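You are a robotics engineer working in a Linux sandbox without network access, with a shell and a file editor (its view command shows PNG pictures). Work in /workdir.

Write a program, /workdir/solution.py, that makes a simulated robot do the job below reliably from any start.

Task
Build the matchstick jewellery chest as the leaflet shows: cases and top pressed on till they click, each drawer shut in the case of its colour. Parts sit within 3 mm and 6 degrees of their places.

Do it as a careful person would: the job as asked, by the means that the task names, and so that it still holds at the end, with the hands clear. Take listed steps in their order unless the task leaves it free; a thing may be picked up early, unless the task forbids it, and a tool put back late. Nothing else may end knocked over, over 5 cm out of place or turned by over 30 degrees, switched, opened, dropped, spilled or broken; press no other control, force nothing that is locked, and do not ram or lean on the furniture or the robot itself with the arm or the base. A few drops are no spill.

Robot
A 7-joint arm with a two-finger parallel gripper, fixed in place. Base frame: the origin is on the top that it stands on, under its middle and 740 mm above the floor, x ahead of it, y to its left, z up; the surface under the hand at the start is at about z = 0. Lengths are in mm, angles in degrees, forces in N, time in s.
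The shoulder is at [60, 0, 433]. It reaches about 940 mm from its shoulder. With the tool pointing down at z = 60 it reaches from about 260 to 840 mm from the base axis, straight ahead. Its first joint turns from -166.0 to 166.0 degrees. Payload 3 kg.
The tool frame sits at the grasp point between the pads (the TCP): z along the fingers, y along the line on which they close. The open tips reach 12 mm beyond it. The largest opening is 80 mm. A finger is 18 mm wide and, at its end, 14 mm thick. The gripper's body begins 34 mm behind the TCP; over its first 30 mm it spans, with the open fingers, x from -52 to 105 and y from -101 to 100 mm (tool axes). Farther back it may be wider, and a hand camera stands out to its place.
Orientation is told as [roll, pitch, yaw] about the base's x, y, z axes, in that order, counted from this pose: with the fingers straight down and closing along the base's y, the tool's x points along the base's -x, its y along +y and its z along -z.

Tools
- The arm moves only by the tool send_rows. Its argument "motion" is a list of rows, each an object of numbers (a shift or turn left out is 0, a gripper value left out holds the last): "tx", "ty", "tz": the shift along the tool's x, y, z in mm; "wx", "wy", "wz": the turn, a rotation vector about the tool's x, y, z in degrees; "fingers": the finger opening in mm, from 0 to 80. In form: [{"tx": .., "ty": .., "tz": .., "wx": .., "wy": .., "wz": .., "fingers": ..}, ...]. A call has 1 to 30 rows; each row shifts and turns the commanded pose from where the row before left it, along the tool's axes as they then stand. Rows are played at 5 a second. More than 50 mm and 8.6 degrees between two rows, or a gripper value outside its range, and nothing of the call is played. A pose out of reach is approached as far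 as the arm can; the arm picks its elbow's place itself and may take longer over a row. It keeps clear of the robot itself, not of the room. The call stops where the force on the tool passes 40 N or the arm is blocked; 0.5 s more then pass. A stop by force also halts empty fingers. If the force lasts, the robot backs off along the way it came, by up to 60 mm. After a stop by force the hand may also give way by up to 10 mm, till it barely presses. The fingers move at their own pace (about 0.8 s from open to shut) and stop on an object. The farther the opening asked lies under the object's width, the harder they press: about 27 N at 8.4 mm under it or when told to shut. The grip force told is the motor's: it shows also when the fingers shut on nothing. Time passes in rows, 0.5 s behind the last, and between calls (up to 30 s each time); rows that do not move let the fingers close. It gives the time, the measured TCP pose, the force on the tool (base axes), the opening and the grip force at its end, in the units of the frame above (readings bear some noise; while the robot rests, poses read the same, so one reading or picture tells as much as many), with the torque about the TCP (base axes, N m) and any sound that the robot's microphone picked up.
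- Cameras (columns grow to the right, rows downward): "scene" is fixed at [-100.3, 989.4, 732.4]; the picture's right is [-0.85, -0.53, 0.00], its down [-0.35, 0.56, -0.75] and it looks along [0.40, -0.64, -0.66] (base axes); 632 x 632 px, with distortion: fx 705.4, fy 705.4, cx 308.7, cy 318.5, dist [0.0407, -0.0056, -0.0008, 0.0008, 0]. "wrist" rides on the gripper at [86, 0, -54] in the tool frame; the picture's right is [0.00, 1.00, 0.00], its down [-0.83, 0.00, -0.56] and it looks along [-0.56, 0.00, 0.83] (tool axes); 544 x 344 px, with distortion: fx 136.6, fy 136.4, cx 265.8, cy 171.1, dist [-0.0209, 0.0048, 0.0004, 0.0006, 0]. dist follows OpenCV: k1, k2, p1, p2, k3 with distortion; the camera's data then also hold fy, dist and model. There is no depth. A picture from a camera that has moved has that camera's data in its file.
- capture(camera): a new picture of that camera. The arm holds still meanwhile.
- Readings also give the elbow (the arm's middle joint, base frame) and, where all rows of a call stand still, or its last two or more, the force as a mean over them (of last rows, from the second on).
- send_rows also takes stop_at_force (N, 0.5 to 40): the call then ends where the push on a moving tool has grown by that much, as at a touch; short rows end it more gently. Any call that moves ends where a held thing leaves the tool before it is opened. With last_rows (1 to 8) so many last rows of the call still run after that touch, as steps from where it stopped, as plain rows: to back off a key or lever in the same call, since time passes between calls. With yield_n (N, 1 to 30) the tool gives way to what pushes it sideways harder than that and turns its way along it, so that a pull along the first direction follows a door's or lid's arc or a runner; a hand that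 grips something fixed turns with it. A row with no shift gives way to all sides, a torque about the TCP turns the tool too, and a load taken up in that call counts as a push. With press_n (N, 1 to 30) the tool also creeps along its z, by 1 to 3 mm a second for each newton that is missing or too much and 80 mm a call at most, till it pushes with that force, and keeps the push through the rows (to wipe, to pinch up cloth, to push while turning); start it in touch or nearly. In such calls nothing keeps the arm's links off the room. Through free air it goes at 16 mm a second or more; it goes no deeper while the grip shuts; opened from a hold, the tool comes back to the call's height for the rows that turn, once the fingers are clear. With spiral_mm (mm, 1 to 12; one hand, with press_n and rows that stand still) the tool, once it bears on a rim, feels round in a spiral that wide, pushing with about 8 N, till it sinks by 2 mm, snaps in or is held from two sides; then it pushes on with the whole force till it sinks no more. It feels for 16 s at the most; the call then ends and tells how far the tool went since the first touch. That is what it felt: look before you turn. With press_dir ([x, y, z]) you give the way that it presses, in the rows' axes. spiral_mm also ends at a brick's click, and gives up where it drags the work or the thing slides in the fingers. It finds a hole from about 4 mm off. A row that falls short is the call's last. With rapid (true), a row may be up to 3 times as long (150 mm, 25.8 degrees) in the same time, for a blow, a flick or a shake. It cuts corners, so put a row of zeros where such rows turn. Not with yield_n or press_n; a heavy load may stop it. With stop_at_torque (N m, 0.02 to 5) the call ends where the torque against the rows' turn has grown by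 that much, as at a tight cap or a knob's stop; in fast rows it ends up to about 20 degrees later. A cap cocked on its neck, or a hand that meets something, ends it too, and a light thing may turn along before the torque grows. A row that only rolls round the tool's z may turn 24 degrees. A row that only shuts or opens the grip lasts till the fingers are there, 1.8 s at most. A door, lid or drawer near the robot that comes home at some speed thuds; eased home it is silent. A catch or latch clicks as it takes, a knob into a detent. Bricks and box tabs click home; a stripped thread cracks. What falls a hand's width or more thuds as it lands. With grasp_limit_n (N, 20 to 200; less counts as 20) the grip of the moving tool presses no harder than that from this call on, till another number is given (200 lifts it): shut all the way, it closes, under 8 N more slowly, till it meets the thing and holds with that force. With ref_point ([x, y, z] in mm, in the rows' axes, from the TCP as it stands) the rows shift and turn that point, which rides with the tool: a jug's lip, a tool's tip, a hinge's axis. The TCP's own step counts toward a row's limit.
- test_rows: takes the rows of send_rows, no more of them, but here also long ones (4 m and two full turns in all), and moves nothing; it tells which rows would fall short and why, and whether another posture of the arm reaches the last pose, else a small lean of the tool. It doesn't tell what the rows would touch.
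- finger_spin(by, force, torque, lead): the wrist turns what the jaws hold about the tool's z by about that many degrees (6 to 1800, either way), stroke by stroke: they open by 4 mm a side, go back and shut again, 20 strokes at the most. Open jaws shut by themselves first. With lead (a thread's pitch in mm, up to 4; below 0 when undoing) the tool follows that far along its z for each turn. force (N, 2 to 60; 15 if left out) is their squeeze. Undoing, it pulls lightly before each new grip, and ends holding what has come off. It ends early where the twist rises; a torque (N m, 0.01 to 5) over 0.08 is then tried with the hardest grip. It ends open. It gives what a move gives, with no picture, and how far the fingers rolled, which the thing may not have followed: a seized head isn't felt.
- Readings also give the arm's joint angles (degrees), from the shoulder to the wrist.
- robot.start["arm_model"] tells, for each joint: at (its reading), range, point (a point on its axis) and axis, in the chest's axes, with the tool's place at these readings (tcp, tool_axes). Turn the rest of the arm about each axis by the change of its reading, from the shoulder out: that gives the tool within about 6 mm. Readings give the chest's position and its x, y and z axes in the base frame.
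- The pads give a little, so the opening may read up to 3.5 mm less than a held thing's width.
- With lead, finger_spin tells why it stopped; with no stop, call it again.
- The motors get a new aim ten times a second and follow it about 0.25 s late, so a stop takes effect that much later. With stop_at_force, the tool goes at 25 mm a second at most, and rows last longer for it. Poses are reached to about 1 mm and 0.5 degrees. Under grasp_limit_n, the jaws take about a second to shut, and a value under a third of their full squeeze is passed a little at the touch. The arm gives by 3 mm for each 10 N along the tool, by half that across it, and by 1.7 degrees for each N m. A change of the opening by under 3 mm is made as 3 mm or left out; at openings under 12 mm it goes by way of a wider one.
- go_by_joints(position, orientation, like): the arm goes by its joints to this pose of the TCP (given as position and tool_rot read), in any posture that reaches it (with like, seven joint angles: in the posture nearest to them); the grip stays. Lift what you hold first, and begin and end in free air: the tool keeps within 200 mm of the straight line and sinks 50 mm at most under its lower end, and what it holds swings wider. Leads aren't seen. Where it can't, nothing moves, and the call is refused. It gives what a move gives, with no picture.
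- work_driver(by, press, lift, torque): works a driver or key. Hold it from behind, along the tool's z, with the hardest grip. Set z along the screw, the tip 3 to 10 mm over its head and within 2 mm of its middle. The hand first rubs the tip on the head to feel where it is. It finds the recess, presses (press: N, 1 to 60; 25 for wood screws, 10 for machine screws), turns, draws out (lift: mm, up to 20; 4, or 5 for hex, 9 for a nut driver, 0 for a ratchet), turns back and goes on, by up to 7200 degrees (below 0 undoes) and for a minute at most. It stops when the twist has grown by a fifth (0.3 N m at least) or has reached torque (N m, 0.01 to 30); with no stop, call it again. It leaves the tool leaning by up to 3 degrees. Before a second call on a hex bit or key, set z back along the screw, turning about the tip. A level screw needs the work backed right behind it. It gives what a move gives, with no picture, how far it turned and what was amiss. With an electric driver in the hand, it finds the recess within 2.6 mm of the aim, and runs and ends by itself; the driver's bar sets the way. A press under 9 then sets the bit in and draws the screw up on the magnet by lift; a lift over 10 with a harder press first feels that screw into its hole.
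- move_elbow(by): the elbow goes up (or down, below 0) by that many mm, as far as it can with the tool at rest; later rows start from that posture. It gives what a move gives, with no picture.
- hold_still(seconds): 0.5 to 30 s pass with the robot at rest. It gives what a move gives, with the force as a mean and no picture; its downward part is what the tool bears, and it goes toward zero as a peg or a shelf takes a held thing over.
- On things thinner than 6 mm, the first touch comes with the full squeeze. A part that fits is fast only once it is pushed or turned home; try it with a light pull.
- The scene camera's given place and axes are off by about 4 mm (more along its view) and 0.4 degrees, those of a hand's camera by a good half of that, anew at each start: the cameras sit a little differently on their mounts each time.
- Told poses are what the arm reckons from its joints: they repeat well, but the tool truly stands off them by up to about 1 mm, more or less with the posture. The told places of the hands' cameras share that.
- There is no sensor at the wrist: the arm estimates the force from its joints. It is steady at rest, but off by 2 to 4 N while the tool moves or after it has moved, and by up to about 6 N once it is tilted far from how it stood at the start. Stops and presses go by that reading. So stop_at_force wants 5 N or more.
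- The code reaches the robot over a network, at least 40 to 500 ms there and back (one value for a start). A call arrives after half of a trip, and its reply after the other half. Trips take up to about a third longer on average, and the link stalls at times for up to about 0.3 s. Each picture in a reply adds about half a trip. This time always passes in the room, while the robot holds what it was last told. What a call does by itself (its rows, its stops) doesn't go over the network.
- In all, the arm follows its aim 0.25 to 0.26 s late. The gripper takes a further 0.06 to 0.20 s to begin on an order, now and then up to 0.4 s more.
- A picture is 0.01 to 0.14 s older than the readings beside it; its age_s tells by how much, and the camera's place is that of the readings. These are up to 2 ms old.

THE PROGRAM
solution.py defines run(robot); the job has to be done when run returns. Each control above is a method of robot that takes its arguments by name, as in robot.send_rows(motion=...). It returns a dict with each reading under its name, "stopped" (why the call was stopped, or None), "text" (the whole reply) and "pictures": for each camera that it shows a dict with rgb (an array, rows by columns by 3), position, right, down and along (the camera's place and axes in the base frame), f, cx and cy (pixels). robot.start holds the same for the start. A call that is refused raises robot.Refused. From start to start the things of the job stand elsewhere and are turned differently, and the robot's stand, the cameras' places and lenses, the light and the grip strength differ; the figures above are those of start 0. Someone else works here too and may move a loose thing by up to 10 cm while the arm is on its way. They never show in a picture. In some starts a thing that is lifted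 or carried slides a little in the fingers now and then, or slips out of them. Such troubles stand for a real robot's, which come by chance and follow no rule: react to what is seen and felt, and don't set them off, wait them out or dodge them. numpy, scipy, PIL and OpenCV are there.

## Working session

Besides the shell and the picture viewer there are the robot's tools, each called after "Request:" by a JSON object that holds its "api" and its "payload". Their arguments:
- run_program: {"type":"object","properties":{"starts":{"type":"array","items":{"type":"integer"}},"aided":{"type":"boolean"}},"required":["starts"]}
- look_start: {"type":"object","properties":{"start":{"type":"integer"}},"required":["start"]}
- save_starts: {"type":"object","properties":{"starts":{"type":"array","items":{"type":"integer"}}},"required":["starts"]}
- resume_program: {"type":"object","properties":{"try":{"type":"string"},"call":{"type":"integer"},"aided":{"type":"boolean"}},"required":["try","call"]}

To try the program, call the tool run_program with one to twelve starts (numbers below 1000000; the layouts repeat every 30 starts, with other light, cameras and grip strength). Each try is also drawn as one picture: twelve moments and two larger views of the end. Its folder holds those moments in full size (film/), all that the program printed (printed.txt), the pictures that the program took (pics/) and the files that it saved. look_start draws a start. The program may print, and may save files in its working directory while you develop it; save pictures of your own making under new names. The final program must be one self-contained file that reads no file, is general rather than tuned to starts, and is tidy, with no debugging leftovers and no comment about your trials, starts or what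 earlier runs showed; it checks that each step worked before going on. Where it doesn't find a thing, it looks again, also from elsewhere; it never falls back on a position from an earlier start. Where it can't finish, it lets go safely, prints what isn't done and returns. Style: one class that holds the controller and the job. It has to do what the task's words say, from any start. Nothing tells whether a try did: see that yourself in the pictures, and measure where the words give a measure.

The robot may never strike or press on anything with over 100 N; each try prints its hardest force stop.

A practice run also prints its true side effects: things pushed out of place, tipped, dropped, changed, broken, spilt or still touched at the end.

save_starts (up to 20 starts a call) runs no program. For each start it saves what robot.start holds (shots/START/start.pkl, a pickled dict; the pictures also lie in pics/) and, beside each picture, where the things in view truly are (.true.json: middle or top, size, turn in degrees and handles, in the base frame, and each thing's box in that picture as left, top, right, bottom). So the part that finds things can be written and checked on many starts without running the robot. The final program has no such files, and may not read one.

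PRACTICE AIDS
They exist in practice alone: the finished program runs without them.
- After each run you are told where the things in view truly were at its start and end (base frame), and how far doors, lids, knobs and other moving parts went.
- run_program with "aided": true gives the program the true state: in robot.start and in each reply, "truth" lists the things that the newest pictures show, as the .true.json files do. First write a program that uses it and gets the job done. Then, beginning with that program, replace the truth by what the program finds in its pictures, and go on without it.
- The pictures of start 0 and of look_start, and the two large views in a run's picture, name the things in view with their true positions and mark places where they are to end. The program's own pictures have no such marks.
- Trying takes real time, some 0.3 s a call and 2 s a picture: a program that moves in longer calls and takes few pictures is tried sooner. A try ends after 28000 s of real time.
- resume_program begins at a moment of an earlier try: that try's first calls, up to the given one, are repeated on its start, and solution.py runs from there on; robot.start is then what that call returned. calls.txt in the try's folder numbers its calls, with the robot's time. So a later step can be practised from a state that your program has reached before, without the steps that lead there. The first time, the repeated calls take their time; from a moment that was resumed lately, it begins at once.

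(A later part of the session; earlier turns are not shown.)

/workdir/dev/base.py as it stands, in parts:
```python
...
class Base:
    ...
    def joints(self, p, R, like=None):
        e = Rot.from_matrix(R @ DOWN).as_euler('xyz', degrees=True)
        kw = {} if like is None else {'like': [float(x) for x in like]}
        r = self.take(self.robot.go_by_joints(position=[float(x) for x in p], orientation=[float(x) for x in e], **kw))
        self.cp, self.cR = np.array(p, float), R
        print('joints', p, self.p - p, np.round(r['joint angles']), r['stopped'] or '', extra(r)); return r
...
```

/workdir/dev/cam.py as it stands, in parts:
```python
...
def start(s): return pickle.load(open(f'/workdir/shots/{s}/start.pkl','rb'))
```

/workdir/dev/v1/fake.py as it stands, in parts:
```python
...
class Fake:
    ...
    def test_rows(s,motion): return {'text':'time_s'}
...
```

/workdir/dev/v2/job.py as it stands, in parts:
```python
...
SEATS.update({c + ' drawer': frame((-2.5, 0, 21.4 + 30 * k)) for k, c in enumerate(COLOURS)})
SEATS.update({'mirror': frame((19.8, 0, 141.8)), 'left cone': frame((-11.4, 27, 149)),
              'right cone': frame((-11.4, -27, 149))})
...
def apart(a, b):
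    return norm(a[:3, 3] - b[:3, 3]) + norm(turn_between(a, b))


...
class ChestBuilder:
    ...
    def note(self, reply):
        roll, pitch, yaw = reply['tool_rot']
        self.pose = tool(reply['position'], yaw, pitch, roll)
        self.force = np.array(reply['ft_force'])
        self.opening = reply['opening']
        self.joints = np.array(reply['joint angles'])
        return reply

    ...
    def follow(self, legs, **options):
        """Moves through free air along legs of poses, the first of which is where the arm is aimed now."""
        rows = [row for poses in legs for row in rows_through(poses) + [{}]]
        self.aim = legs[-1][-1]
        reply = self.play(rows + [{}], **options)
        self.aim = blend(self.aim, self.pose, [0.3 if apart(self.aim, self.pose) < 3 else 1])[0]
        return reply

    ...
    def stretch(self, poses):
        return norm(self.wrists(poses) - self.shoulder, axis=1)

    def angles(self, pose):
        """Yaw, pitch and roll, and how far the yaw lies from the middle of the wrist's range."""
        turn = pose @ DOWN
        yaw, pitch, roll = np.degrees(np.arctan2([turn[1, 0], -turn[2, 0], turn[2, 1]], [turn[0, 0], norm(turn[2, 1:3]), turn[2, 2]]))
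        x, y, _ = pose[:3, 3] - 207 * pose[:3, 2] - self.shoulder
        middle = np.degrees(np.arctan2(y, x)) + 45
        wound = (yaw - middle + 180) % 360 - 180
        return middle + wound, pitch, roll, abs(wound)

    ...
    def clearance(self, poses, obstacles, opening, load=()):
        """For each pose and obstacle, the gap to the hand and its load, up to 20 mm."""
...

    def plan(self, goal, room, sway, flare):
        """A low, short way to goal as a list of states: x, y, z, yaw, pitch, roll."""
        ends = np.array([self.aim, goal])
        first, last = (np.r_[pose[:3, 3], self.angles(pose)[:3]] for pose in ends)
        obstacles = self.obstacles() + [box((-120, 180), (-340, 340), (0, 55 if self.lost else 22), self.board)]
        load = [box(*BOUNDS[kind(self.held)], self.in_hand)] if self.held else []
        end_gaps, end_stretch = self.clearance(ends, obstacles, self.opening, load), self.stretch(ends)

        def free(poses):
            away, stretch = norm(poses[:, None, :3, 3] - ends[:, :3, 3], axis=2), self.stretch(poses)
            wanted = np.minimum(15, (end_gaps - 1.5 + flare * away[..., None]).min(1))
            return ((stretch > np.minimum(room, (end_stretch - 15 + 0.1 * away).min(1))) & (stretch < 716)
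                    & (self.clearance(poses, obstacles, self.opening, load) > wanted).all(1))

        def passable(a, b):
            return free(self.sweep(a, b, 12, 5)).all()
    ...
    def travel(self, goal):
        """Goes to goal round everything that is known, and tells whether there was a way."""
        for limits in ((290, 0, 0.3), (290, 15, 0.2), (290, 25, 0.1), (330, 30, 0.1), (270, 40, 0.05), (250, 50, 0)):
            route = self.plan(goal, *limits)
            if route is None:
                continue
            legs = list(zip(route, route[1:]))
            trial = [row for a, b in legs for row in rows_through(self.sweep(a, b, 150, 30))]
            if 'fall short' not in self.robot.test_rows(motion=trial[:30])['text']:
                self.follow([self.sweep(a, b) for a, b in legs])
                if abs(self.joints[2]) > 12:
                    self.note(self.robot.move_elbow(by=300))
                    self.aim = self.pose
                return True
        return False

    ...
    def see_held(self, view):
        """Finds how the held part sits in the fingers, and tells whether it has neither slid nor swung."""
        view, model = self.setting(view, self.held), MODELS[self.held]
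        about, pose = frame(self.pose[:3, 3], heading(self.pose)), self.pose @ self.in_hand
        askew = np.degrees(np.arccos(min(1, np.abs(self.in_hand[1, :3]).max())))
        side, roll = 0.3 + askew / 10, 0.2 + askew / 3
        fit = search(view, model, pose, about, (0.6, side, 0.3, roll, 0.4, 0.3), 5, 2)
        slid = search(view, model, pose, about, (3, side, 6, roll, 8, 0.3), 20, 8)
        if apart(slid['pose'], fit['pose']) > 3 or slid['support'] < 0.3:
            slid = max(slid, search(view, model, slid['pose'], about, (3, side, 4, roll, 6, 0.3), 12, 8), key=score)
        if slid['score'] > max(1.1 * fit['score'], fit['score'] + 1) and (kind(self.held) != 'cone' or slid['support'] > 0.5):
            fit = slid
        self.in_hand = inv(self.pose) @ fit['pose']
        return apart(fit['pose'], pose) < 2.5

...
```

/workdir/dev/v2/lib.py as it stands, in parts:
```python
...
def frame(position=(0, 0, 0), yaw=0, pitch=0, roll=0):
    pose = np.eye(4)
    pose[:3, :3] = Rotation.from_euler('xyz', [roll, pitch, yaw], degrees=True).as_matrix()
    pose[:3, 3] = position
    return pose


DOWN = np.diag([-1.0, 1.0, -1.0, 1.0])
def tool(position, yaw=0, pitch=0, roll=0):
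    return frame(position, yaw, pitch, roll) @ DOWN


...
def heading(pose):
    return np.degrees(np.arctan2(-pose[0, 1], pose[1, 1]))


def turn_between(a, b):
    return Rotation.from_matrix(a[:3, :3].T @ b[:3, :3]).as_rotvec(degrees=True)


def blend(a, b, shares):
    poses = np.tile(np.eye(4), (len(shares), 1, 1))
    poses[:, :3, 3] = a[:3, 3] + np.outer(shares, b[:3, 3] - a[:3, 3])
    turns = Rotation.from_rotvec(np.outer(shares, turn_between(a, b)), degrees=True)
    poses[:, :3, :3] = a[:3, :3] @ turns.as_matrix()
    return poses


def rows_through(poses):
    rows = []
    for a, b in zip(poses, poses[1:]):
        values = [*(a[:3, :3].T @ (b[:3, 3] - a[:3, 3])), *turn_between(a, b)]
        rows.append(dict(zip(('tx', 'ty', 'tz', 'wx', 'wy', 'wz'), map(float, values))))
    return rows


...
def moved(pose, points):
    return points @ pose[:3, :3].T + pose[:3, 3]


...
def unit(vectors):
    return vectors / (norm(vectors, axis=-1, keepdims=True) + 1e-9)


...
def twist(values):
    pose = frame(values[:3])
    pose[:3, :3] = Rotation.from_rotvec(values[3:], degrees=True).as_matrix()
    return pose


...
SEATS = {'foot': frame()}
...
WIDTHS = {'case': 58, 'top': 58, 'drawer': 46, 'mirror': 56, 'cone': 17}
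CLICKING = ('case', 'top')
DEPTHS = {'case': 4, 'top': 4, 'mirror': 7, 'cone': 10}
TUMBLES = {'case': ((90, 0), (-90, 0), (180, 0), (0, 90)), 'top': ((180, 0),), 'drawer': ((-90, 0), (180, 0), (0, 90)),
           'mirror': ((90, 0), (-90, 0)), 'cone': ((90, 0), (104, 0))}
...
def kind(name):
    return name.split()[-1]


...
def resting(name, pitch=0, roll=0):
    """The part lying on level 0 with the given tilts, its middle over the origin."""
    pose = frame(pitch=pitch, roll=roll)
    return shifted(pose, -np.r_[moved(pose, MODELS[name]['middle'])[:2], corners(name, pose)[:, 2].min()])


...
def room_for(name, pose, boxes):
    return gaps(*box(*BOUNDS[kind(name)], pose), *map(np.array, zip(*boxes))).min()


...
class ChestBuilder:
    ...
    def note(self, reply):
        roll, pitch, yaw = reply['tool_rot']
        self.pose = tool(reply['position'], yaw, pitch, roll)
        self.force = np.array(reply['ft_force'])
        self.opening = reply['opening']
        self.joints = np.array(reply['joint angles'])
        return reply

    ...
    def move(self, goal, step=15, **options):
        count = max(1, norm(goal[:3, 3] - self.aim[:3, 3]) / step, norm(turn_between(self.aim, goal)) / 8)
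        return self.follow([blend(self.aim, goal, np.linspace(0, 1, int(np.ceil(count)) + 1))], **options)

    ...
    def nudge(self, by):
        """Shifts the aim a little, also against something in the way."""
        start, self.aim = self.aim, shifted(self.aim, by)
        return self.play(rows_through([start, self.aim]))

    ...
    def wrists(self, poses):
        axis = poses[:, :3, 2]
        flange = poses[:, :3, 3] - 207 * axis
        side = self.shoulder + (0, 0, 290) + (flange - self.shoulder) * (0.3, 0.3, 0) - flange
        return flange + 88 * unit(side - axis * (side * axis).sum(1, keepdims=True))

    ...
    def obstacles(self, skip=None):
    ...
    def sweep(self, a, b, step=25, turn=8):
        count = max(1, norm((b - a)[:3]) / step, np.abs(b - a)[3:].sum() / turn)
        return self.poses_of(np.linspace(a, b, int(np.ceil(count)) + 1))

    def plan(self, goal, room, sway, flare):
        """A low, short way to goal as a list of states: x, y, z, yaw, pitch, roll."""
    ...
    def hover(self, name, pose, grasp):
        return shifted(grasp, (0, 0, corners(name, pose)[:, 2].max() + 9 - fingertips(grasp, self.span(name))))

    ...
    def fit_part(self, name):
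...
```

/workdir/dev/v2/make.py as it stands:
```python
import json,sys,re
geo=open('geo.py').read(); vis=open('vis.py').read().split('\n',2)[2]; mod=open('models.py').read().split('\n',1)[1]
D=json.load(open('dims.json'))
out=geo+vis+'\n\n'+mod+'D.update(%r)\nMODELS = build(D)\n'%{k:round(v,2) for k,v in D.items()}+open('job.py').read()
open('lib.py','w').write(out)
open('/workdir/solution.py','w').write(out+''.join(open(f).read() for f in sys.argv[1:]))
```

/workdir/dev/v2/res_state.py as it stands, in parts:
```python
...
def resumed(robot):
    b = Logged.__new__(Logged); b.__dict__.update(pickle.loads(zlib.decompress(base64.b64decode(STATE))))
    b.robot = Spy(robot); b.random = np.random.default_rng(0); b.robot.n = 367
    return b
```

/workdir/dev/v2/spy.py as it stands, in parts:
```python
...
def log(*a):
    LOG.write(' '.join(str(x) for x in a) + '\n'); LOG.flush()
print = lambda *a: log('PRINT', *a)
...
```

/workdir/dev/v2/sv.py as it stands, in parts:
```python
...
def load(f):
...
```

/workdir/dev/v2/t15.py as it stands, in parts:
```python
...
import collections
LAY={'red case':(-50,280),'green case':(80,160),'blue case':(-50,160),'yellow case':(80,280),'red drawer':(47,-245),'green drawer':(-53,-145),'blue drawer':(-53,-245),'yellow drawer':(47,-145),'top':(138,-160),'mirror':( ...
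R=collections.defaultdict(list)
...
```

```bash
cd /workdir/dev/v2; export OMP_NUM_THREADS=1; cat > exp3.py <<'E'

def run(robot):
  try:
    b = resumed(robot); name = 'yellow drawer'
    log(robot.start['text'])
    def ab(pose):
        w = b.wrists(pose[None])[0] - b.shoulder; d = norm(w); e = w / d; up = unit(np.array([0, 0, 1.]) - e * e[2])
        l1, l2 = 326.6, 392.8; x = (l1 ** 2 - l2 ** 2 + d ** 2) / 2 / d; elbow = e * x + up * np.sqrt(l1 ** 2 - x ** 2)
        f = unit(w - elbow); side = unit(np.cross((0, 0, 1), e)); n = np.cross(side, f); z = pose[:3, 2]
        return np.degrees(np.arctan2([z @ n, z @ side], z @ f))
    pose = b.loose[name]; grip = tool((-2, 0, 16.4), 180, -10); goal = b.hover(name, pose, pose @ grip)
    for k in range(6):
        route = b.plan(goal, 290, 0, 0.3)
        legs = list(zip(route, route[1:]))
        log('route', [np.r_[moved(inv(b.board), s[:3]), s[3:]].round().tolist() for s in route])
        trial = [row for a, c in legs for row in rows_through(b.sweep(a, c, 150, 30))]
        log([ab(p).round().tolist() for a, c in legs for p in b.sweep(a, c, 60, 15)])
        log(robot.test_rows(motion=trial)['text'])
        w = b.wrists(goal[None])[0]; side = unit(np.cross((0, 0, 1), w - b.shoulder)); t = np.eye(4); t[:3, :3] = Rotation.from_rotvec(side * 40, degrees=True).as_matrix()
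        probe = frame(w) @ t @ frame(-w) @ goal
        log('probe', ab(probe), robot.test_rows(motion=trial + rows_through([goal, probe]))['text'])
    for a, c in legs:
        ps = b.sweep(a, c, 50, 15)
        for p in ps[1:]:
            b.move(p); log(ab(p), b.joints.round())
  except Exception: log(traceback.format_exc())
E
python make.py spy.py res_state.py exp3.py
```

```text
(no output)
```

Request:
{"api": "resume_program", "payload": {"try": "031_start2", "call": 367, "aided": true}}

```text
start 2: the program ran to its end; ended at 681 s after 23 calls; force stops 0; side effects: none; picture: runs/033_start2/film.png
truly, at the start (base frame, mm): red little drawer middle [328.0, 230.0, 36.0], turned -90.0 degrees; green little drawer middle [228.0, 330.0, 36.0], turned -90.0 degrees; blue little drawer middle [228.0, 230.0, 36.0], turned -90.0 degrees; yellow little drawer middle [328.0, 330.0, 36.0], turned -90.0 degrees; little mirror middle [429.0, 475.0, 60.0], turned -90.0 degrees; ring cone middle [425.0, 225.0, 45.0], turned -90.0 degrees; ring cone middle [425.0, 170.0, 45.0], turned -90.0 degrees; red drawer case middle [237.0, 755.0, 44.0], turned -90.0 degrees; green drawer case middle [367.0, 635.0, 44.0], turned -90.0 degrees; blue drawer case middle [237.0, 635.0, 44.0], turned -90.0 degrees; yellow drawer case middle [367.0, 755.0, 44.0], turned -90.0 degrees; chest top middle [425.0, 315.0, 40.0], turned -90.0 degrees; chest foot middle [287.0, 475.0, 36.0], turned -90.0 degrees; drawer work board middle [317.0, 475.0, 19.0], turned -90.0 degrees; jewellery chest leaflet middle [587.0, 475.0, 133.0], turned -90.0 degrees
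truly, at the end (base frame, mm): red little drawer middle [279.0, 475.0, 58.0], turned -90.0 degrees; green little drawer middle [279.0, 475.0, 88.0], turned -90.0 degrees; blue little drawer middle [279.0, 475.0, 118.0], turned -90.0 degrees; yellow little drawer middle [328.0, 330.0, 36.0], turned -90.0 degrees; little mirror middle [429.0, 475.0, 60.0], turned -90.0 degrees; ring cone middle [425.0, 225.0, 45.0], turned -90.0 degrees; red drawer case middle [287.0, 475.0, 58.0], turned -90.0 degrees; green drawer case middle [287.0, 475.0, 88.0], turned -90.0 degrees; blue drawer case middle [287.0, 475.0, 118.0], turned -90.0 degrees; yellow drawer case middle [287.0, 475.0, 148.0], turned -90.0 degrees; chest top middle [287.0, 475.0, 174.0], turned -90.0 degrees; chest foot middle [287.0, 475.0, 36.0], turned -90.0 degrees; drawer work board middle [317.0, 475.0, 19.0], turned -90.0 degrees; jewellery chest leaflet middle [587.0, 475.0, 133.0], turned -90.0 degrees
```

```bash
cd /workdir; cat runs/033_start2/log.txt | cut -c1-420
```

```text
taken
route [[-79.0, -1.0, 97.0, 180.0, 60.0, -0.0], [-76.0, -155.0, 78.0, 180.0, 38.0, -0.0], [43.0, -166.0, 47.0, 180.0, -10.0, 0.0], [46.0, -148.0, 41.0, 180.0, -10.0, 0.0], [46.0, -145.0, 41.0, 180.0, -10.0, 0.0]]
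[[24.0, -62.0], [15.0, -54.0], [7.0, -45.0], [-1.0, -37.0], [-1.0, -37.0], [-3.0, -23.0], [0.0, -12.0], [10.0, -2.0], [24.0, 8.0], [24.0, 8.0], [25.0, 8.0], [25.0, 8.0], [25.0, 8.0]]
every row is in reach
probe [65.3 14.7] every row is in reach
route [[-79.0, -1.0, 97.0, 180.0, 60.0, -0.0], [-56.0, -130.0, 73.0, 180.0, 54.0, -0.0], [-11.0, -181.0, 59.0, 180.0, 48.0, -0.0], [28.0, -171.0, 61.0, 180.0, -2.0, -0.0], [49.0, -151.0, 48.0, 180.0, -10.0, 0.0], [46.0, -145.0, 41.0, 180.0, -10.0, 0.0]]
[[24.0, -62.0], [16.0, -59.0], [7.0, -56.0], [-2.0, -53.0], [-2.0, -53.0], [-11.0, -49.0], [-18.0, -44.0], [-18.0, -44.0], [-12.0, -29.0], [-6.0, -17.0], [2.0, -8.0], [15.0, 1.0], [15.0, 1.0], [26.0, 8.0], [26.0, 8.0], [25.0, 8.0]]
every row is in reach
probe [65.3 14.7] every row is in reach
route [[-79.0, -1.0, 97.0, 180.0, 60.0, -0.0], [-72.0, -57.0, 79.0, 180.0, 58.0, -0.0], [-50.0, -140.0, 57.0, 180.0, 36.0, -0.0], [-16.0, -167.0, 57.0, 180.0, 21.0, -0.0], [55.0, -158.0, 47.0, 180.0, -10.0, 0.0], [46.0, -145.0, 41.0, 180.0, -10.0, 0.0]]
[[24.0, -62.0], [14.0, -59.0], [14.0, -59.0], [3.0, -46.0], [-4.0, -33.0], [-4.0, -33.0], [-5.0, -17.0], [-5.0, -17.0], [2.0, -9.0], [13.0, -0.0], [26.0, 8.0], [26.0, 8.0], [25.0, 8.0]]
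every row is in reach
probe [65.3 14.7] every row is in reach
route [[-79.0, -1.0, 97.0, 180.0, 60.0, -0.0], [-70.0, -82.0, 102.0, 180.0, 60.0, -0.0], [-51.0, -154.0, 80.0, 180.0, 60.0, -0.0], [20.0, -163.0, 55.0, 180.0, 34.0, -0.0], [53.0, -158.0, 45.0, 180.0, -10.0, 0.0], [46.0, -145.0, 41.0, 180.0, -10.0, 0.0]]
[[24.0, -62.0], [19.0, -61.0], [13.0, -61.0], [13.0, -61.0], [4.0, -60.0], [-5.0, -59.0], [-5.0, -59.0], [-12.0, -43.0], [-10.0, -27.0], [-10.0, -27.0], [-3.0, -14.0], [9.0, -3.0], [25.0, 8.0], [25.0, 8.0], [25.0, 8.0]]
every row is in reach
probe [65.3 14.7] every row is in reach
route [[-79.0, -1.0, 97.0, 180.0, 60.0, -0.0], [-68.0, -155.0, 88.0, 180.0, 44.0, -0.0], [4.0, -175.0, 69.0, 180.0, 4.0, -0.0], [50.0, -155.0, 44.0, 180.0, -10.0, 0.0], [46.0, -145.0, 41.0, 180.0, -10.0, 0.0]]
[[24.0, -62.0], [15.0, -55.0], [7.0, -49.0], [-1.0, -42.0], [-1.0, -42.0], [-3.0, -27.0], [-1.0, -14.0], [8.0, -3.0], [8.0, -3.0], [25.0, 8.0], [25.0, 8.0], [25.0, 8.0]]
every row is in reach
probe [65.3 14.7] every row is in reach
route [[-79.0, -1.0, 97.0, 180.0, 60.0, -0.0], [-85.0, -39.0, 93.0, 180.0, 60.0, -0.0], [-20.0, -155.0, 77.0, 180.0, 60.0, -0.0], [30.0, -164.0, 51.0, 180.0, 33.0, -0.0], [46.0, -160.0, 48.0, 180.0, -10.0, 0.0], [50.0, -152.0, 47.0, 180.0, -10.0, 0.0], [46.0, -145.0, 41.0, 180.0, -10.0, 0.0]]
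[[24.0, -62.0], [21.0, -62.0], [21.0, -62.0], [10.0, -60.0], [-2.0, -59.0], [-14.0, -58.0], [-14.0, -58.0], [-15.0, -41.0], [-10.0, -25.0], [-10.0, -25.0], [-3.0, -14.0], [9.0, -3.0], [25.0, 8.0], [25.0, 8.0], [26.0, 8.0], [26.0, 8.0], [25.0, 8.0]]
every row is in reach
probe [65.3 14.7] every row is in reach
[ 20.8 -61.7] [108.  35. -18. 134. -77.  52. -16.]
[ 10.  -60.2] [108.  34. -22. 139. -82.  49. -11.]
[ -1.8 -59.1] [107.  34. -23. 144. -89.  47.  -6.]
[-14.3 -58.2] [107.  34. -26. 147. -96.  46.   1.]
[-14.8 -41.1] [  97.   33.  -29.  145. -108.   30.    0.]
[-10.3 -25.2] [  86.   36.  -30.  139. -118.   13.   -0.]
[ -2.8 -13.5] [  78.   38.  -31.  133. -119.   -4.   -6.]
[ 9.3 -3.2] [  76.   46.  -36.  124. -118.  -24.   -8.]
[25.   8.1] [  45.   49.   -3.  107. -163.  -33.   28.]
[25.8  8.2] [  46.   49.   -3.  106. -163.  -33.   28.]
[25.3  8.3] [  47.   50.   -3.  105. -162.  -33.   29.]
```

```bash
cd /workdir/dev/v2; export OMP_NUM_THREADS=1; cat > ik.py <<'E'
from lib import *
import pickle,glob
AM=pickle.load(open(sorted(glob.glob('/workdir/shots/*/start.pkl'))[0],'rb'))['arm_model']
def fk(q, chest=(0,0,433.2)):
    T=frame(chest); ax=[];pt=[]
    for a,p,d in zip(np.array(AM['axis']),np.array(AM['point']),q-np.array(AM['at'])):
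        ax.append(T[:3,:3]@a); pt.append(moved(T,p)); T=T@frame(p)@twist(np.r_[0,0,0,a*d])@frame(-p)
    E=frame(AM['tcp']); E[:3,:3]=np.array(AM['tool_axes']).T
    return T@E,np.array(ax),np.array(pt)
def track(q,poses,pull=0):
    out=[]
    for pose in poses:
        for _ in range(2):
            here,ax,pt=fk(q)
            e=np.r_[pose[:3,3]-here[:3,3],here[:3,:3]@turn_between(here,pose)]
            J=np.r_[np.cross(ax,here[:3,3]-pt).T*np.radians(1),ax.T]
            q=q+np.linalg.pinv(J)@e
        out.append(q)
    return np.array(out)
if __name__=='__main__':
    np.set_printoptions(suppress=True,precision=0,linewidth=200)
    s=pickle.load(open(sorted(glob.glob('/workdir/runs/031_start2/snap_*'))[51],'rb'))
    b=ChestBuilder.__new__(ChestBuilder); b.__dict__.update(s)
    print(fk(s['joints'])[0][:3,3], s['pose'][:3,3])
    route=np.array([[-79.0, -1.0, 97.0, 180.0, 60.0, -0.0], [-85.0, -39.0, 93.0, 180.0, 60.0, -0.0], [-20.0, -155.0, 77.0, 180.0, 60.0, -0.0], [30.0, -164.0, 51.0, 180.0, 33.0, -0.0], [46.0, -160.0, 48.0, 180.0, -10.0, 0.0], [50.0, -152.0, 47.0, 180.0, -10.0, 0.0], [46.0, -145.0, 41.0, 180.0, -10.0, 0.0]])
    route[:,:3]=moved(b.board,route[:,:3]); q=s['joints']
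    for a,c in zip(route,route[1:]):
        ps=b.sweep(a,c,50,15)
        for p0,p in zip(ps,ps[1:]):
            q=track(q,blend(p0,p,np.linspace(0,1,5)[1:]))[-1]; print(q)
E
python ik.py
```

```text
[209. 474. 123.] [208. 474. 122.]
[109.  35. -19. 134. -76.  51. -17.]
[108.  34. -21. 139. -82.  49. -12.]
[107.  34. -24. 143. -89.  47.  -6.]
[106.  34. -26. 147. -96.  46.   0.]
[  97.   33.  -29.  145. -107.   30.    0.]
[  86.   36.  -30.  139. -118.   14.    0.]
[  79.   38.  -31.  133. -119.   -4.   -5.]
[  76.   46.  -35.  124. -119.  -25.   -7.]
[  71.   55.  -35.  113. -122.  -43.   -5.]
[  71.   56.  -36.  110. -122.  -44.   -4.]
[  71.   57.  -35.  109. -122.  -44.   -3.]
```

```bash
cd /workdir/dev/v2; export OMP_NUM_THREADS=1; cp job.py job_031.py; python - <<'E'
s=open('job.py').read()
def rep(a,b):
    global s
    assert s.count(a)==1,(s.count(a),a); s=s.replace(a,b)
rep("frame((19.8, 0, 141.8))","frame((19.3, 0, 141.8))")
rep('''    def angles(self, pose):''','''    def bend(self, poses):
        """How much more the tool points toward the base than the forearm does. Near 0 the wrist may flip."""
        reach = self.wrists(poses) - self.shoulder
        length, outward = norm(reach, axis=1), (poses[:, :2, 2] * unit(reach[:, :2])).sum(1)
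        forearm = np.arccos(-reach[:, 2] / length) - np.arccos(np.minimum(1, (length ** 2 + 47600) / (786 * length)))
        return np.degrees(forearm - np.arcsin(outward))

    def postures(self, poses):
        """The joint angles with which the arm, moving them least, would pass through the poses."""
        arm, passed = self.robot.start['arm_model'], [self.joints]
        for pose in poses:
            link, axes, points = frame(self.robot.start['chest position']), [], []
            for axis, point, angle in zip(np.array(arm['axis']), np.array(arm['point']), passed[-1] - arm['at']):
                turn = cv2.Rodrigues(np.radians(angle) * axis)[0]
                link[:3] = link[:3] @ np.r_[np.c_[turn, point - turn @ point], [(0, 0, 0, 1)]]
                axes.append(link[:3, :3] @ axis)
                points.append(moved(link, point))
            link[:3] = link[:3] @ np.r_[np.r_[arm['tool_axes'], [arm['tcp']]].T, [(0, 0, 0, 1)]]
            rates = np.c_[np.radians(np.cross(axes, link[:3, 3] - points)), axes].T
            wanted = np.r_[(pose - link)[:3, 3], link[:3, :3] @ turn_between(link, pose)]
            passed.append(passed[-1] + np.linalg.pinv(rates) @ wanted)
        return np.array(passed)

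    def supple(self, poses):
        """Whether the arm would follow the poses well within its joints' ranges, and without its wrist flipping."""
        joints, (low, high) = self.postures(poses), np.array(self.robot.start['arm_model']['range']).T
        spare = np.minimum(joints - low, high - joints) - (2, 2, 2, 2, 30, 8, 2)
        return (spare > np.minimum(0, spare[0] - 2)).all() and (joints[-1, 5] > 10 or abs(joints[-1, 4]) < 70)

    def angles(self, pose):''')
rep("def plan(self, goal, room, sway, flare):","def plan(self, goal, room, sway, flare, bend):")
rep('''        end_gaps, end_stretch = self.clearance(ends, obstacles, self.opening, load), self.stretch(ends)
''','''        end_gaps, end_stretch, end_bend = self.clearance(ends, obstacles, self.opening, load), self.stretch(ends), self.bend(ends)
''')
rep('''(stretch < 716)
''','''(stretch < 716)
                    & (self.bend(poses) > np.minimum(bend, (end_bend - 4 + 0.15 * away).min(1)))
''')
rep('''            route = self.plan(goal, *limits)
            if route is None:
                continue
            legs = list(zip(route, route[1:]))
            trial = [row for a, b in legs for row in rows_through(self.sweep(a, b, 150, 30))]
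            if 'fall short' not in self.robot.test_rows(motion=trial[:30])['text']:
                self.follow([self.sweep(a, b) for a, b in legs])
                if abs(self.joints[2]) > 12:
                    self.note(self.robot.move_elbow(by=300))
                    self.aim = self.pose
                return True
''','''            for bend in (-90, 0, 10, 20):
                route = self.plan(goal, *limits, bend)
                if route is None:
                    break
                legs = [self.sweep(a, b) for a, b in zip(route, route[1:])]
                trial = [row for a, b in zip(route, route[1:]) for row in rows_through(self.sweep(a, b, 150, 30))]
                if self.supple(np.concatenate(legs)) and 'fall short' not in self.robot.test_rows(motion=trial[:30])['text']:
                    self.follow(legs)
                    if abs(self.joints[2]) > 12:
                        self.note(self.robot.move_elbow(by=300))
                        self.aim = self.pose
                    return True
''')
rep('''        if slid['score'] > max(1.1 * fit['score'], fit['score'] + 1) and''','''        gain = 1.1 if apart(slid['pose'], fit['pose']) > 4.5 else 1.35
        if slid['score'] > max(gain * fit['score'], fit['score'] + 1) and''')
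open('job.py','w').write(s)
E
python make.py spy.py; cat t14.py; grep -h -B1 -A6 "slipped" /workdir/runs/0[23]*/log.txt | grep -E "#|PRINT|FOUND" | cut -c1-220 | head -30
```

```text
from sv import *
np.set_printoptions(suppress=True,precision=2,linewidth=200)
for run,start in [(24,0),(24,7),(24,9),(24,2),(24,10)]:
    b,v,s=load(snapfiles(run,start)[-1]); L=dict(b.loose)
    b.loose={}; b.built=['foot']
    L['red drawer']=b.board@frame((47,-245,0)); L.setdefault('mirror',b.board@frame((142,0,0))); L.setdefault('green case',b.board@frame((80,160,0))); L['left cone']=b.board@frame((138,-250,0)); L['right cone']=b.board@frame((138,-305,0)); L['blue drawer']=b.board@frame((-53,-245,0))
    b.loose=L; b.lost={}
    for n in list(SEATS)[1:]:
        c=b.final_grip(n); txt='final'
        if c is None:
            c=b.choose_grip(n,lambda g:b.free_place(n,g) is not None); txt='regrip'
        if c is None: print(start,n,'NONE')
        else:
            g=c[0]@c[1]@c[2]
            print(start,n,txt,c[1][:3,3],np.array(b.angles(g))-(heading(b.board),0,0,0),'at %.1f'%b.fits_at(n,c[0],g),'seat %.1f'%b.fits_seat(n,c[1] if txt=='final' or kind(n)!='drawer' else DRAWER_GRIP), txt=='regrip' and (inv(b.board)@b.free_place(n,c[1]))[:2,3]) if kind(n) in ('cone','mirror') or b.fits_at(n,c[0],g)<.9 else 0
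        del b.loose[n]; b.built.append(n)
  #218 300s send_rows [658.8, 244.0, 124.4] [-0.3, -1.1, 1.7] 4.9 ['stopped in row 24: the held thing left the tool; the commanded pose is now the measured one']
PRINT Trying again, as the red drawer slipped out of the fingers.
  FOUND 33 red drawer [ 70.3 151.4  18.6 180.    0.6  -0. ] BAD [-0.6  0.   0. ] a-180 t180/0 1s
PRINT Trying again, as no way to take the red drawer.
PRINT Trying again, as no way to take the red drawer.
PRINT Trying again, as no way to take the red drawer.
PRINT Trying again, as no way to take the red drawer.
```

```bash
cd /workdir/dev/v2; export OMP_NUM_THREADS=1; cat > dry.py <<'E'
"""Kinematic dry runs: dry.py MODE N [kinds]   MODE: std | moved | upright | tumbled"""
import sys,time,pickle,collections,traceback
from lib import *
np.set_printoptions(suppress=True,precision=0,linewidth=200)
LAY={'A':(0,(287,425),0),'B':(2,(287,475),0),'C':(15,(287,375),0),'D':(10,(237,425),0),'E':(1,(503,168),-45),'F':(9,(475,-187),-90)}
STD={'red case':(-50,280),'green case':(80,160),'blue case':(-50,160),'yellow case':(80,280),'red drawer':(47,-245),'green drawer':(-53,-145),'blue drawer':(-53,-245),'yellow drawer':(47,-145),'top':(138,-160),'mirror':(142,0),'left cone':(138,-250),'right cone':(138,-305)}
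import glob
def start(n): return pickle.load(open(glob.glob('/workdir/shots/%d/start.pkl'%n)[0],'rb'))
STARTS={k:start(v[0]) for k,v in LAY.items()}
class R:
    Refused=KeyError
    def __init__(s,st): s.start=st; s.b=None
    def test_rows(s,motion): return {'text':''}
    def hold_still(s,seconds): return s.reply()
    def reply(s):
        b=s.b; t=Rotation.from_matrix((b.pose@DOWN)[:3,:3]).as_euler('xyz',degrees=True)
        return {'tool_rot':t,'position':b.pose[:3,3],'ft_force':(0,0,0),'opening':b.opening,'joint angles':b.joints,'text':'','stopped':None}
    def move_elbow(s,by):
        b=s.b; arm=s.start['arm_model']; lo,hi=np.array(arm['range']).T
        def ez(q):
            T=np.eye(4)
            for a,p,d in list(zip(np.array(arm['axis']),np.array(arm['point']),q-np.array(arm['at'])))[:3]: T=T@frame(p)@twist(np.r_[0,0,0,a*d])@frame(-p)
            return moved(T,np.array(arm['point'][3]))[2]
        for sg in (1,-1):
            for _ in range(40):
                q0=b.joints; b.joints=q0+np.array([0,0,3.*sg,0,0,0,0]); b.joints=b.postures([b.pose]*3)[-1]
                if ez(b.joints)<ez(q0)+0.02 or (b.joints<lo).any() or (b.joints>hi).any(): b.joints=q0; break
        return s.reply()
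class Dry(ChestBuilder):
    def __init__(s,lay):
        r=R(STARTS[lay]); super().__init__(r); r.b=s; _,xy,yaw=LAY[lay]
        s.board=s.foot=frame((*xy,27),yaw); s.holder=s.board@frame((142,0,0)); s.world={n:s.board@frame((*p,0)) for n,p in STD.items()}; s.notes=[]; s.rows=0; s.takes=0
    def play(s,rows,**o):
        lo,hi=np.array(s.robot.start['arm_model']['range']).T
        for row in rows:
            s.rows+=1
            if 'fingers' in row:
                s.opening=row['fingers'] or (WIDTHS[kind(s.target)] if s.target else 0)
            elif row:
                s.pose=s.pose@twist(np.array([row[k] for k in ('tx','ty','tz','wx','wy','wz')])); s.joints=s.postures([s.pose]*2)[-1]
                if (s.joints<lo).any() or (s.joints>hi).any(): s.notes.append('LIMIT %s'%s.joints); s.aim=s.pose; raise RuntimeError('limit')
    target=None
    def picture(s): return {'x':1}
    def setting(s,v,*n): return v
    def locate(s,views,name,pose): return 1,pose
    def survey(s,v): pass
    def find(s,views,names,tumbled=False):
        for n in list(names):
            if n in s.lost: s.loose[n]=s.lost.pop(n)
    def see_held(s,v): return True
    def see_chest(s,v): return s.foot
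    def see_placed(s,n): return np.eye(4)
    def push_down(s,f,free): s.nudge((0,0,-DEPTHS[kind(s.held)]-1.5)) if f==7 else 0; s.clicked=kind(s.held) in CLICKING
    def take(s,name,*a):
        s.target=name; s.takes+=1
        try: return super().take(name,*a)
        finally: s.target=None
    def travel(s,goal):
        r=super().travel(goal)
        if not r: s.notes.append('noway%s%s'%(moved(inv(s.board),goal[:3,3]),np.array(s.angles(goal))[:2]))
        return r
    def supple(s,poses):
        r=super().supple(poses)
        if not r: s.notes.append('s')
        return r
def scenario(mode,k,kinds):
    g=np.random.default_rng(k); lay='AAABCDDEF'[k%9] if mode!='std' else 'ABCDEF'[k%6]; b=Dry(lay); b.random=g; names=list(SEATS)[1:]
    if mode=='std': b.loose=dict(b.world); return b,names,lay
    name=g.choice([n for n in names if kind(n) in kinds]); i=names.index(name); b.built+=names[:i]; b.loose={n:b.world[n] for n in names[i+1:]}
    for _ in range(1000):
        tl=(0,0)
        if mode=='moved':
            a=g.uniform(0,7); p=np.array(STD[name])+g.uniform(50,100)*np.array([np.cos(a),np.sin(a)]); yaw=g.uniform(-6,6)
        else:
            p=np.array(STD[name])*g.uniform(0,1)+g.normal(0,45,2); yaw=g.normal(0,25) if mode=='upright' else g.uniform(0,360)
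            if mode=='tumbled': T=TUMBLES[kind(name)]; tl=T[g.integers(len(T))]
        pose=b.board@frame((*p,0),yaw)@resting(name,*tl)
        if -100<p[0]<160 and abs(p[1])<320 and room_for(name,pose,b.obstacles(name)[2:])>(10 if mode=='moved' else 1): break
    else: return None,None,None
    b.loose[name]=pose; b.opening=60
    b.travel(b.board@(tool((-79,0,130),180,60) if kind(name)=='drawer' else tool((0,0,260 if i>8 else 190),0,0))); b.notes=[]; b.rows=0
    return b,[name],'%s %s at %s yaw %.0f tilt %s room %.0f'%(lay,name,p,yaw,tl,room_for(name,pose,b.obstacles(name)[2:]))
if __name__=='__main__':
    mode=sys.argv[1]; ks=eval(sys.argv[2]); ks=range(ks) if isinstance(ks,int) else ks; kinds=sys.argv[3].split(',') if len(sys.argv)>3 else list(WIDTHS); tot=collections.Counter(); T=[]
    import lib; 
    for k in ks:
        b,names,txt=scenario(mode,k,kinds)
        if b is None: continue
        lib.print=lambda t: b.notes.append(t[17:]); t=time.time()
        try:
            for n in names: b.fit_part(n)
            ok=True
        except RuntimeError as e: ok=False; b.notes.append(str(e))
        tot[kind(names[0]),ok]+=1; T.append(time.time()-t)
        if not ok or mode=='std' or any(n!='s' for n in b.notes): print(k,'ok' if ok else 'FAIL',txt,'takes',b.takes,'rows',b.rows,'%.0fs'%T[-1],str(dict(collections.Counter(b.notes)))[:170],flush=True)
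    print(sorted(tot.items()),'time med %.1f max %.1f'%(np.median(T),max(T)))
E
python dry.py std 12; python dry.py moved 100
```

```text
0 ok A takes 16 rows 1539 23s {'s': 6}
1 ok B takes 16 rows 1513 26s {'LIMIT [ 70.  22.  -7. 135. -59.  14. 119.]': 1, 'limit.': 1, 's': 19}
2 ok C takes 16 rows 1548 21s {'s': 1}
3 ok D takes 16 rows 1519 22s {'s': 2}
4 ok E takes 15 rows 1413 17s {}
5 ok F takes 15 rows 1413 17s {}
6 ok A takes 16 rows 1545 21s {'s': 2}
7 ok B takes 16 rows 1502 28s {'LIMIT [ 70.  22.  -7. 135. -59.  14. 119.]': 1, 'limit.': 1, 's': 21}
8 ok C takes 17 rows 1597 34s {'s': 25, 'noway[-100.    0.   76.][180.  60.]': 1, 'no way to the seat of the green drawer.': 1}
9 ok D takes 16 rows 1502 28s {'s': 10}
10 ok E takes 15 rows 1424 16s {}
11 ok F takes 15 rows 1425 16s {}
[(('case', True), 12)] time med 21.5 max 33.7
6 FAIL D red drawer at [ 124. -196.] yaw 3 tilt (0, 0) room 16 takes 0 rows 40 1s {'no way to take the red drawer.': 5, 'the red drawer could not be fitted': 1}
23 FAIL D red case at [-26. 235.] yaw 2 tilt (0, 0) room 16 takes 0 rows 40 4s {'no way to take the red case.': 5, 'the red case could not be fitted': 1}
25 FAIL E green drawer at [ -96. -178.] yaw 5 tilt (0, 0) room 22 takes 0 rows 40 1s {'no way to take the green drawer.': 5, 'the green drawer could not be fitted': 1}
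27 FAIL A red case at [-77. 231.] yaw 5 tilt (0, 0) room 13 takes 0 rows 40 4s {'no way to take the red case.': 5, 'the red case could not be fitted': 1}
36 FAIL A top at [151. -87.] yaw -3 tilt (0, 0) room 10 takes 0 rows 40 2s {'no way to take the top.': 5, 'the top could not be fitted': 1}
43 FAIL E green drawer at [ -93. -179.] yaw -1 tilt (0, 0) room 19 takes 0 rows 40 0s {'no way to take the green drawer.': 5, 'the green drawer could not be fitted': 1}
49 FAIL C red case at [-56. 230.] yaw 3 tilt (0, 0) room 10 takes 0 rows 40 4s {'no way to take the red case.': 5, 'the red case could not be fitted': 1}
57 FAIL B red case at [  5. 310.] yaw 1 tilt (0, 0) room 17 takes 0 rows 40 8s {'no way to take the red case.': 5, 'the red case could not be fitted': 1}
69 FAIL D red case at [-33. 232.] yaw 5 tilt (0, 0) room 12 takes 0 rows 40 4s {'no way to take the red case.': 5, 'the red case could not be fitted': 1}
[(('case', False), 5), (('case', True), 20), (('cone', True), 23), (('drawer', False), 3), (('drawer', True), 35), (('mirror', True), 9), (('top', False), 1), (('top', True), 4)] time med 1.2 max 15.4
```

```bash
cd /workdir/dev/v2; export OMP_NUM_THREADS=1; cat sv.py | head -20; cat > tm.py <<'E'
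from lib import *
import pickle,glob,os
np.set_printoptions(suppress=True,precision=0,linewidth=200)
STD={'red case':(-50,280),'green case':(80,160),'blue case':(-50,160),'yellow case':(80,280),'red drawer':(47,-245),'green drawer':(-53,-145),'blue drawer':(-53,-245),'yellow drawer':(47,-145),'top':(138,-160),'mirror':(142,0),'left cone':(138,-250),'right cone':(138,-305)}
for d in sorted(glob.glob('/workdir/runs/0[2-9]*')):
    seen=set()
    for f in sorted(glob.glob(d+'/snap_*')):
        try: s=pickle.load(open(f,'rb'))
        except Exception: break
        if s.get('board') is None or 'lost' not in s: continue
        b=ChestBuilder.__new__(ChestBuilder); b.__dict__.update(s)
        for n,p in s['loose'].items():
            if n in seen or kind(n)=='cone' and min(norm(moved(inv(b.board),p[:3,3])[:2]-STD[c]) for c in ('left cone','right cone'))<10: continue
            q=(inv(b.board)@p); 
            if norm(q[:2,3]-STD[n])>20 and not (kind(n)=='drawer' and norm(q[:2,3]-(-66,150))<10):
                seen.add(n); print(os.path.basename(d),n,q[:3,3],'by',q[:2,3]-STD[n],'yaw %.0f room %.0f'%(heading(q),room_for(n,p,b.obstacles(n)[2:])),'built',len(b.built))
E
python tm.py
```

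```text
"""sv.py RUN START ks [cols scale overlay crop]: montage of snaps with the state's outlines"""
import sys,glob,pickle,cv2,numpy as np
from lib import *
def snapfiles(run,start): return sorted(glob.glob('/workdir/runs/%03d_start%s/snap_*.pkl'%(int(run),start)))
def load(f):
    s=pickle.load(open(f,'rb')); c=s['cam']; c['rgb']=cv2.imdecode(np.frombuffer(c['png'],np.uint8),1)
    b=ChestBuilder.__new__(ChestBuilder); b.__dict__.update({k:v for k,v in s.items() if k not in('cam','truth','tag','call')}); b.random=np.random.default_rng(0)
    class R:
        def capture(self,camera): return {'pictures':{'wrist':c}}
        def hold_still(self,seconds): return None
    if norm(b.mount[:3,3])<20:
        b.mount=b.mount@inv(b.pose)@develop(c)['place']
    b.note=lambda r: r
    b.robot=R(); return b,b.picture(),s
def drawn(b,v,bodies,scale=2,gamma=0.75):
    im=cv2.resize((255*(np.clip(v['rgb'],0,255)/255)**gamma).astype(np.uint8),None,fx=scale,fy=scale,interpolation=cv2.INTER_CUBIC)
    for name,pose,col in bodies:
        w=b.setting(v,name)
        pts=outline(w,MODELS[name],pose,w['others'])[0]
        for x,y in project(v,pts): im[int(round((y+.5)*scale-.5)),int(round((x+.5)*scale-.5))]=col
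023_start6 red case [ -54. -139.   -0.] by [  -4. -419.] yaw 1 room 33 built 1
023_start6 mirror [  52. -224.   -0.] by [ -90. -224.] yaw 90 room -5 built 1
025_start6 right cone [141.  25.  -0.] by [  3. 330.] yaw 131 room 52 built 1
025_start6 yellow drawer [-66. 270.   0.] by [-113.  415.] yaw 0 room 74 built 8
025_start6 mirror [142. -33.   0.] by [ -0. -33.] yaw -2 room 18 built 9
025_start6 left cone [-66. 230.   0.] by [-204.  480.] yaw -30 room 45 built 9
026_start6 right cone [141.  25.  -0.] by [  3. 330.] yaw 131 room 52 built 8
027_start6 blue drawer [  34. -247.   -0.] by [87. -2.] yaw 1 room 55 built 8
028_start1 right cone [-66. 150.   0.] by [-204.  455.] yaw -60 room 74 built 12
028_start2 right cone [-66. 150.   0.] by [-204.  455.] yaw -60 room 74 built 12
031_start2 green case [100.  87.   0.] by [ 20. -73.] yaw -2 room 13 built 2
```

```bash
cd /workdir/dev/v2; export OMP_NUM_THREADS=1; cat > dry2.py <<'E'
from dry import *
import dry
def sup(s,poses):
    r=ChestBuilder.supple(s,poses); J=s.postures(poses)
    if not r: print('   rej from',J[0],'to',J[-1],'min',J.min(0)[4:],'max',J.max(0)[4:], moved(inv(s.board),poses[-1][:3,3]), s.held)
    return r
Dry.supple=sup
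def tr(s,goal):
    r=ChestBuilder.travel(s,goal)
    if abs(s.joints[6]+45)>135 or s.joints[5]<5 or not r: print('at',r,moved(inv(s.board),goal[:3,3]),np.array(s.angles(goal)),s.joints,s.held)
    return r
Dry.travel=tr
for k in eval(sys.argv[1]):
    b,names,txt=scenario('std',k,None); print('==',txt)
    for n in names: b.fit_part(n)
E
python dry2.py "[1,8]" | awk '!/rej/ || c++%3==0' | cut -c1-200
```

```text
== B
at True [-10.   0. 153.] [  0. -20.   7. 117.] [ 70.  21.  -7. 136. -58.  14. 118.] yellow case
Trying again, as limit.
   rej from [ 69.  19.  -6. 137. -55.  16. 115.] to [ 77.  47.  -1. 106. -48.  23. 120.] min [-55.  16. 114.] max [-48.  23. 120.] [-76. 150.  62.] yellow case
   rej from [ 69.  19.  -6. 137. -55.  16. 115.] to [ 77.  47.  -1. 106. -49.  23. 120.] min [-55.  16. 115.] max [-49.  23. 120.] [-76. 150.  62.] yellow case
   rej from [ 69.  19.  -6. 137. -55.  16. 115.] to [ 77.  47.  -0. 106. -49.  23. 120.] min [-55.  16. 115.] max [-49.  23. 120.] [-76. 150.  62.] yellow case
   rej from [ 69.  19.  -6. 137. -55.  16. 115.] to [ 77.  47.  -0. 105. -49.  23. 120.] min [-59.  16. 112.] max [-45.  28. 127.] [-76. 150.  62.] yellow case
   rej from [ 69.  19.  -6. 137. -55.  16. 115.] to [ 79.  47.  -3. 106. -47.  22. 119.] min [-60.  16. 106.] max [-35.  22. 119.] [-76. 150.  62.] yellow case
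   rej from [ 69.  19.  -6. 137. -55.  16. 115.] to [ 75.  47.   2. 105. -51.  24. 121.] min [-68.  16. 115.] max [-51.  31. 135.] [-76. 150.  62.] yellow case
   rej from [ 69.  19.  -6. 137. -55.  16. 115.] to [ 78.  47.  -1. 106. -48.  23. 120.] min [-55.  16. 115.] max [-39.  28. 123.] [-76. 150.  62.] yellow case
at True [-76. 150.  62.] [  0. -20.   7. 127.] [ 81.  47.  -5. 106. -43.  21. 117.] yellow case
at True [  45. -245.   40.] [ 0. -0.  0. 85.] [ 41.  31.   6. 155.  31.  -6.  15.] None
== C
at True [ 138. -160.   45.] [90. -0.  0. 14.] [ 27.  32.   1. 146. -12.   3. -50.] None
at True [  45. -245.   41.] [ 0. 10.  0. 68.] [ 23.  27.   7. 159.  33.   3.  -3.] None
at True [ -55. -145.   40.] [180.  -0.   0.  82.] [  52.   30.    2.  167.    3.  -17. -129.] None
   rej from [148.  77. -53. 119.  -3.  27. -63.] to [165.  69. -53. 149.  -1.  15. -58.] min [ -3.  15. -63.] max [ -1.  27. -58.] [-100.    0.   76.] green drawer
   rej from [148.  77. -53. 119.  -3.  27. -63.] to [165.  69. -53. 149.  -1.  15. -59.] min [ -3.  15. -63.] max [ -1.  27. -59.] [-100.    0.   76.] green drawer
   rej from [148.  77. -53. 119.  -3.  27. -63.] to [165.  69. -53. 149.  -1.  15. -58.] min [ -3.  15. -63.] max [  1.  35. -58.] [-100.    0.   76.] green drawer
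   rej from [148.  77. -53. 119.  -3.  27. -63.] to [165.  69. -53. 149.  -1.  15. -59.] min [ -3.  15. -63.] max [  0.  27. -59.] [-100.    0.   76.] green drawer
   rej from [148.  77. -53. 119.  -3.  27. -63.] to [165.  68. -53. 149.  -1.  15. -59.] min [ -3.  15. -63.] max [  2.  42. -56.] [-100.    0.   76.] green drawer
   rej from [148.  77. -53. 119.  -3.  27. -63.] to [165.  69. -53. 149.  -2.  15. -58.] min [ -3.  15. -63.] max [  3.  53. -56.] [-100.    0.   76.] green drawer
   rej from [148.  77. -53. 119.  -3.  27. -63.] to [165.  69. -53. 149.  -1.  15. -59.] min [ -3.  15. -63.] max [ -1.  27. -59.] [-100.    0.   76.] green drawer
   rej from [148.  77. -53. 119.  -3.  27. -63.] to [165.  69. -53. 149.  -1.  15. -58.] min [ -4.   9. -63.] max [ -1.  27. -58.] [-100.    0.   76.] green drawer
at False [-100.    0.   76.] [180.  60.  -0.  37.] [148.  77. -53. 119.  -3.  27. -63.] green drawer
Trying again, as no way to the seat of the green drawer.
```

```bash
cd /workdir/dev/v2; export OMP_NUM_THREADS=1; python - <<'E'
s=open('job.py').read()
def rep(a,b):
    global s
    assert s.count(a)==1,(s.count(a),a); s=s.replace(a,b)
a=s.index('    def supple(self'); b=s.index('    def angles(self')
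s=s[:a]+'''    def flips(self, poses):
        """Whether the wrist would flip over on the way through the poses."""
        roll, bend = self.postures(poses)[:, 4:6].T
        return np.abs(roll).max() > max(135, abs(roll[0]) + 5) or bend[-1] < 10 and abs(roll[-1]) > 70

'''+s[b:]
rep("if self.supple(np.concatenate(legs)) and","if not self.flips(np.concatenate(legs)) and")
open('job.py','w').write(s)
s=open('dry.py').read()
a=s.index('    def move_elbow'); b=s.index('class Dry')
s=s[:a]+'''    def move_elbow(s,by):
        b=s.b
        for sg in (1,-1):
            prev=None
            for _ in range(60):
                q0=b.joints; n=np.linalg.svd(jac(q0,b.pose)[0])[2][-1]; n=n*sg*np.sign(n[0]) if prev is None else n*np.sign(n@prev); prev=n
                q=step(q0+3*n,b.pose)
                if fk(q)[2][3,2]<fk(q0)[2][3,2]+0.02 or (q<=LO).any() or (q>=HI).any(): break
                b.joints=q
        return s.reply()
AM=STARTS['A']['arm_model']; LO,HI=np.array(AM['range']).T
def fk(q):
    link,ax,pt=frame((0,0,433.2)),[],[]
    for a,p,d in zip(np.array(AM['axis']),np.array(AM['point']),q-np.array(AM['at'])):
        t=cv2.Rodrigues(np.radians(d)*a)[0]; link=link@np.r_[np.c_[t,p-t@p],[(0,0,0,1)]]; ax.append(link[:3,:3]@a); pt.append(moved(link,p))
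    return link@np.r_[np.r_[AM['tool_axes'],[AM['tcp']]].T,[(0,0,0,1)]],np.array(ax),np.array(pt)
def jac(q,pose):
    here,ax,pt=fk(q)
    return np.c_[np.radians(np.cross(ax,here[:3,3]-pt)),ax].T,np.r_[(pose-here)[:3,3],here[:3,:3]@turn_between(here,pose)]
def step(q,pose):
    for _ in range(3):
        J,e=jac(q,pose); d=np.linalg.pinv(J)@e; out=(q+d<LO)|(q+d>HI)
        if out.any():
            fix=np.where(out,np.clip(q+d,LO,HI)-q,0); d=fix+np.linalg.pinv(J*~out,1e-3)@(e-J@fix)
        q=np.clip(q+d*min(1,20/np.abs(d).max()),LO,HI)
    return q
def short(q,pose): return np.abs(jac(q,pose)[1]).max()>2
'''+s[b:]
rep("def test_rows(s,motion): return {'text':''}",'''def test_rows(s,motion):
        q,p=s.b.joints,s.b.aim
        for row in motion:
            n=p@twist(np.array([row[k] for k in ('tx','ty','tz','wx','wy','wz')]))
            for w in blend(p,n,(.25,.5,.75,1)): q=step(q,w)
            p=n
            if short(q,p): s.b.notes.append('t'); return {'text':'fall short'}
        return {'text':''}''')
rep("s.joints=s.postures([s.pose]*2)[-1]","s.joints=step(s.joints,s.pose)")
rep("if (s.joints<lo).any() or (s.joints>hi).any(): s.notes","if short(s.joints,s.pose): s.notes")
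rep('''    def supple(s,poses):
        r=super().supple(poses)
        if not r: s.notes''','''    def flips(s,poses):
        r=super().flips(poses)
        if r: s.notes''')
rep("any(n!='s' for n in b.notes)","any(n not in 'st' for n in b.notes)")
open('dry.py','w').write(s)
E
python make.py spy.py; python dry.py std 18
```

```text
0 ok A takes 16 rows 1540 24s {'s': 6}
1 ok B takes 15 rows 1418 17s {}
2 ok C takes 16 rows 1548 22s {'s': 1}
3 ok D takes 16 rows 1519 22s {'s': 2}
4 ok E takes 15 rows 1414 15s {}
5 ok F takes 15 rows 1413 17s {}
6 ok A takes 16 rows 1540 28s {'s': 14}
7 ok B takes 15 rows 1424 17s {}
8 ok C takes 16 rows 1552 21s {'s': 1}
9 ok D takes 16 rows 1504 20s {'s': 2}
10 ok E takes 15 rows 1424 17s {}
11 ok F takes 15 rows 1425 16s {}
12 ok A takes 16 rows 1555 23s {'s': 4}
13 ok B takes 15 rows 1416 17s {}
14 ok C takes 16 rows 1570 19s {}
15 ok D takes 16 rows 1525 26s {'s': 10, 't': 1}
16 ok E takes 15 rows 1420 17s {}
17 ok F takes 15 rows 1420 16s {}
[(('case', True), 18)] time med 18.0 max 27.7
```

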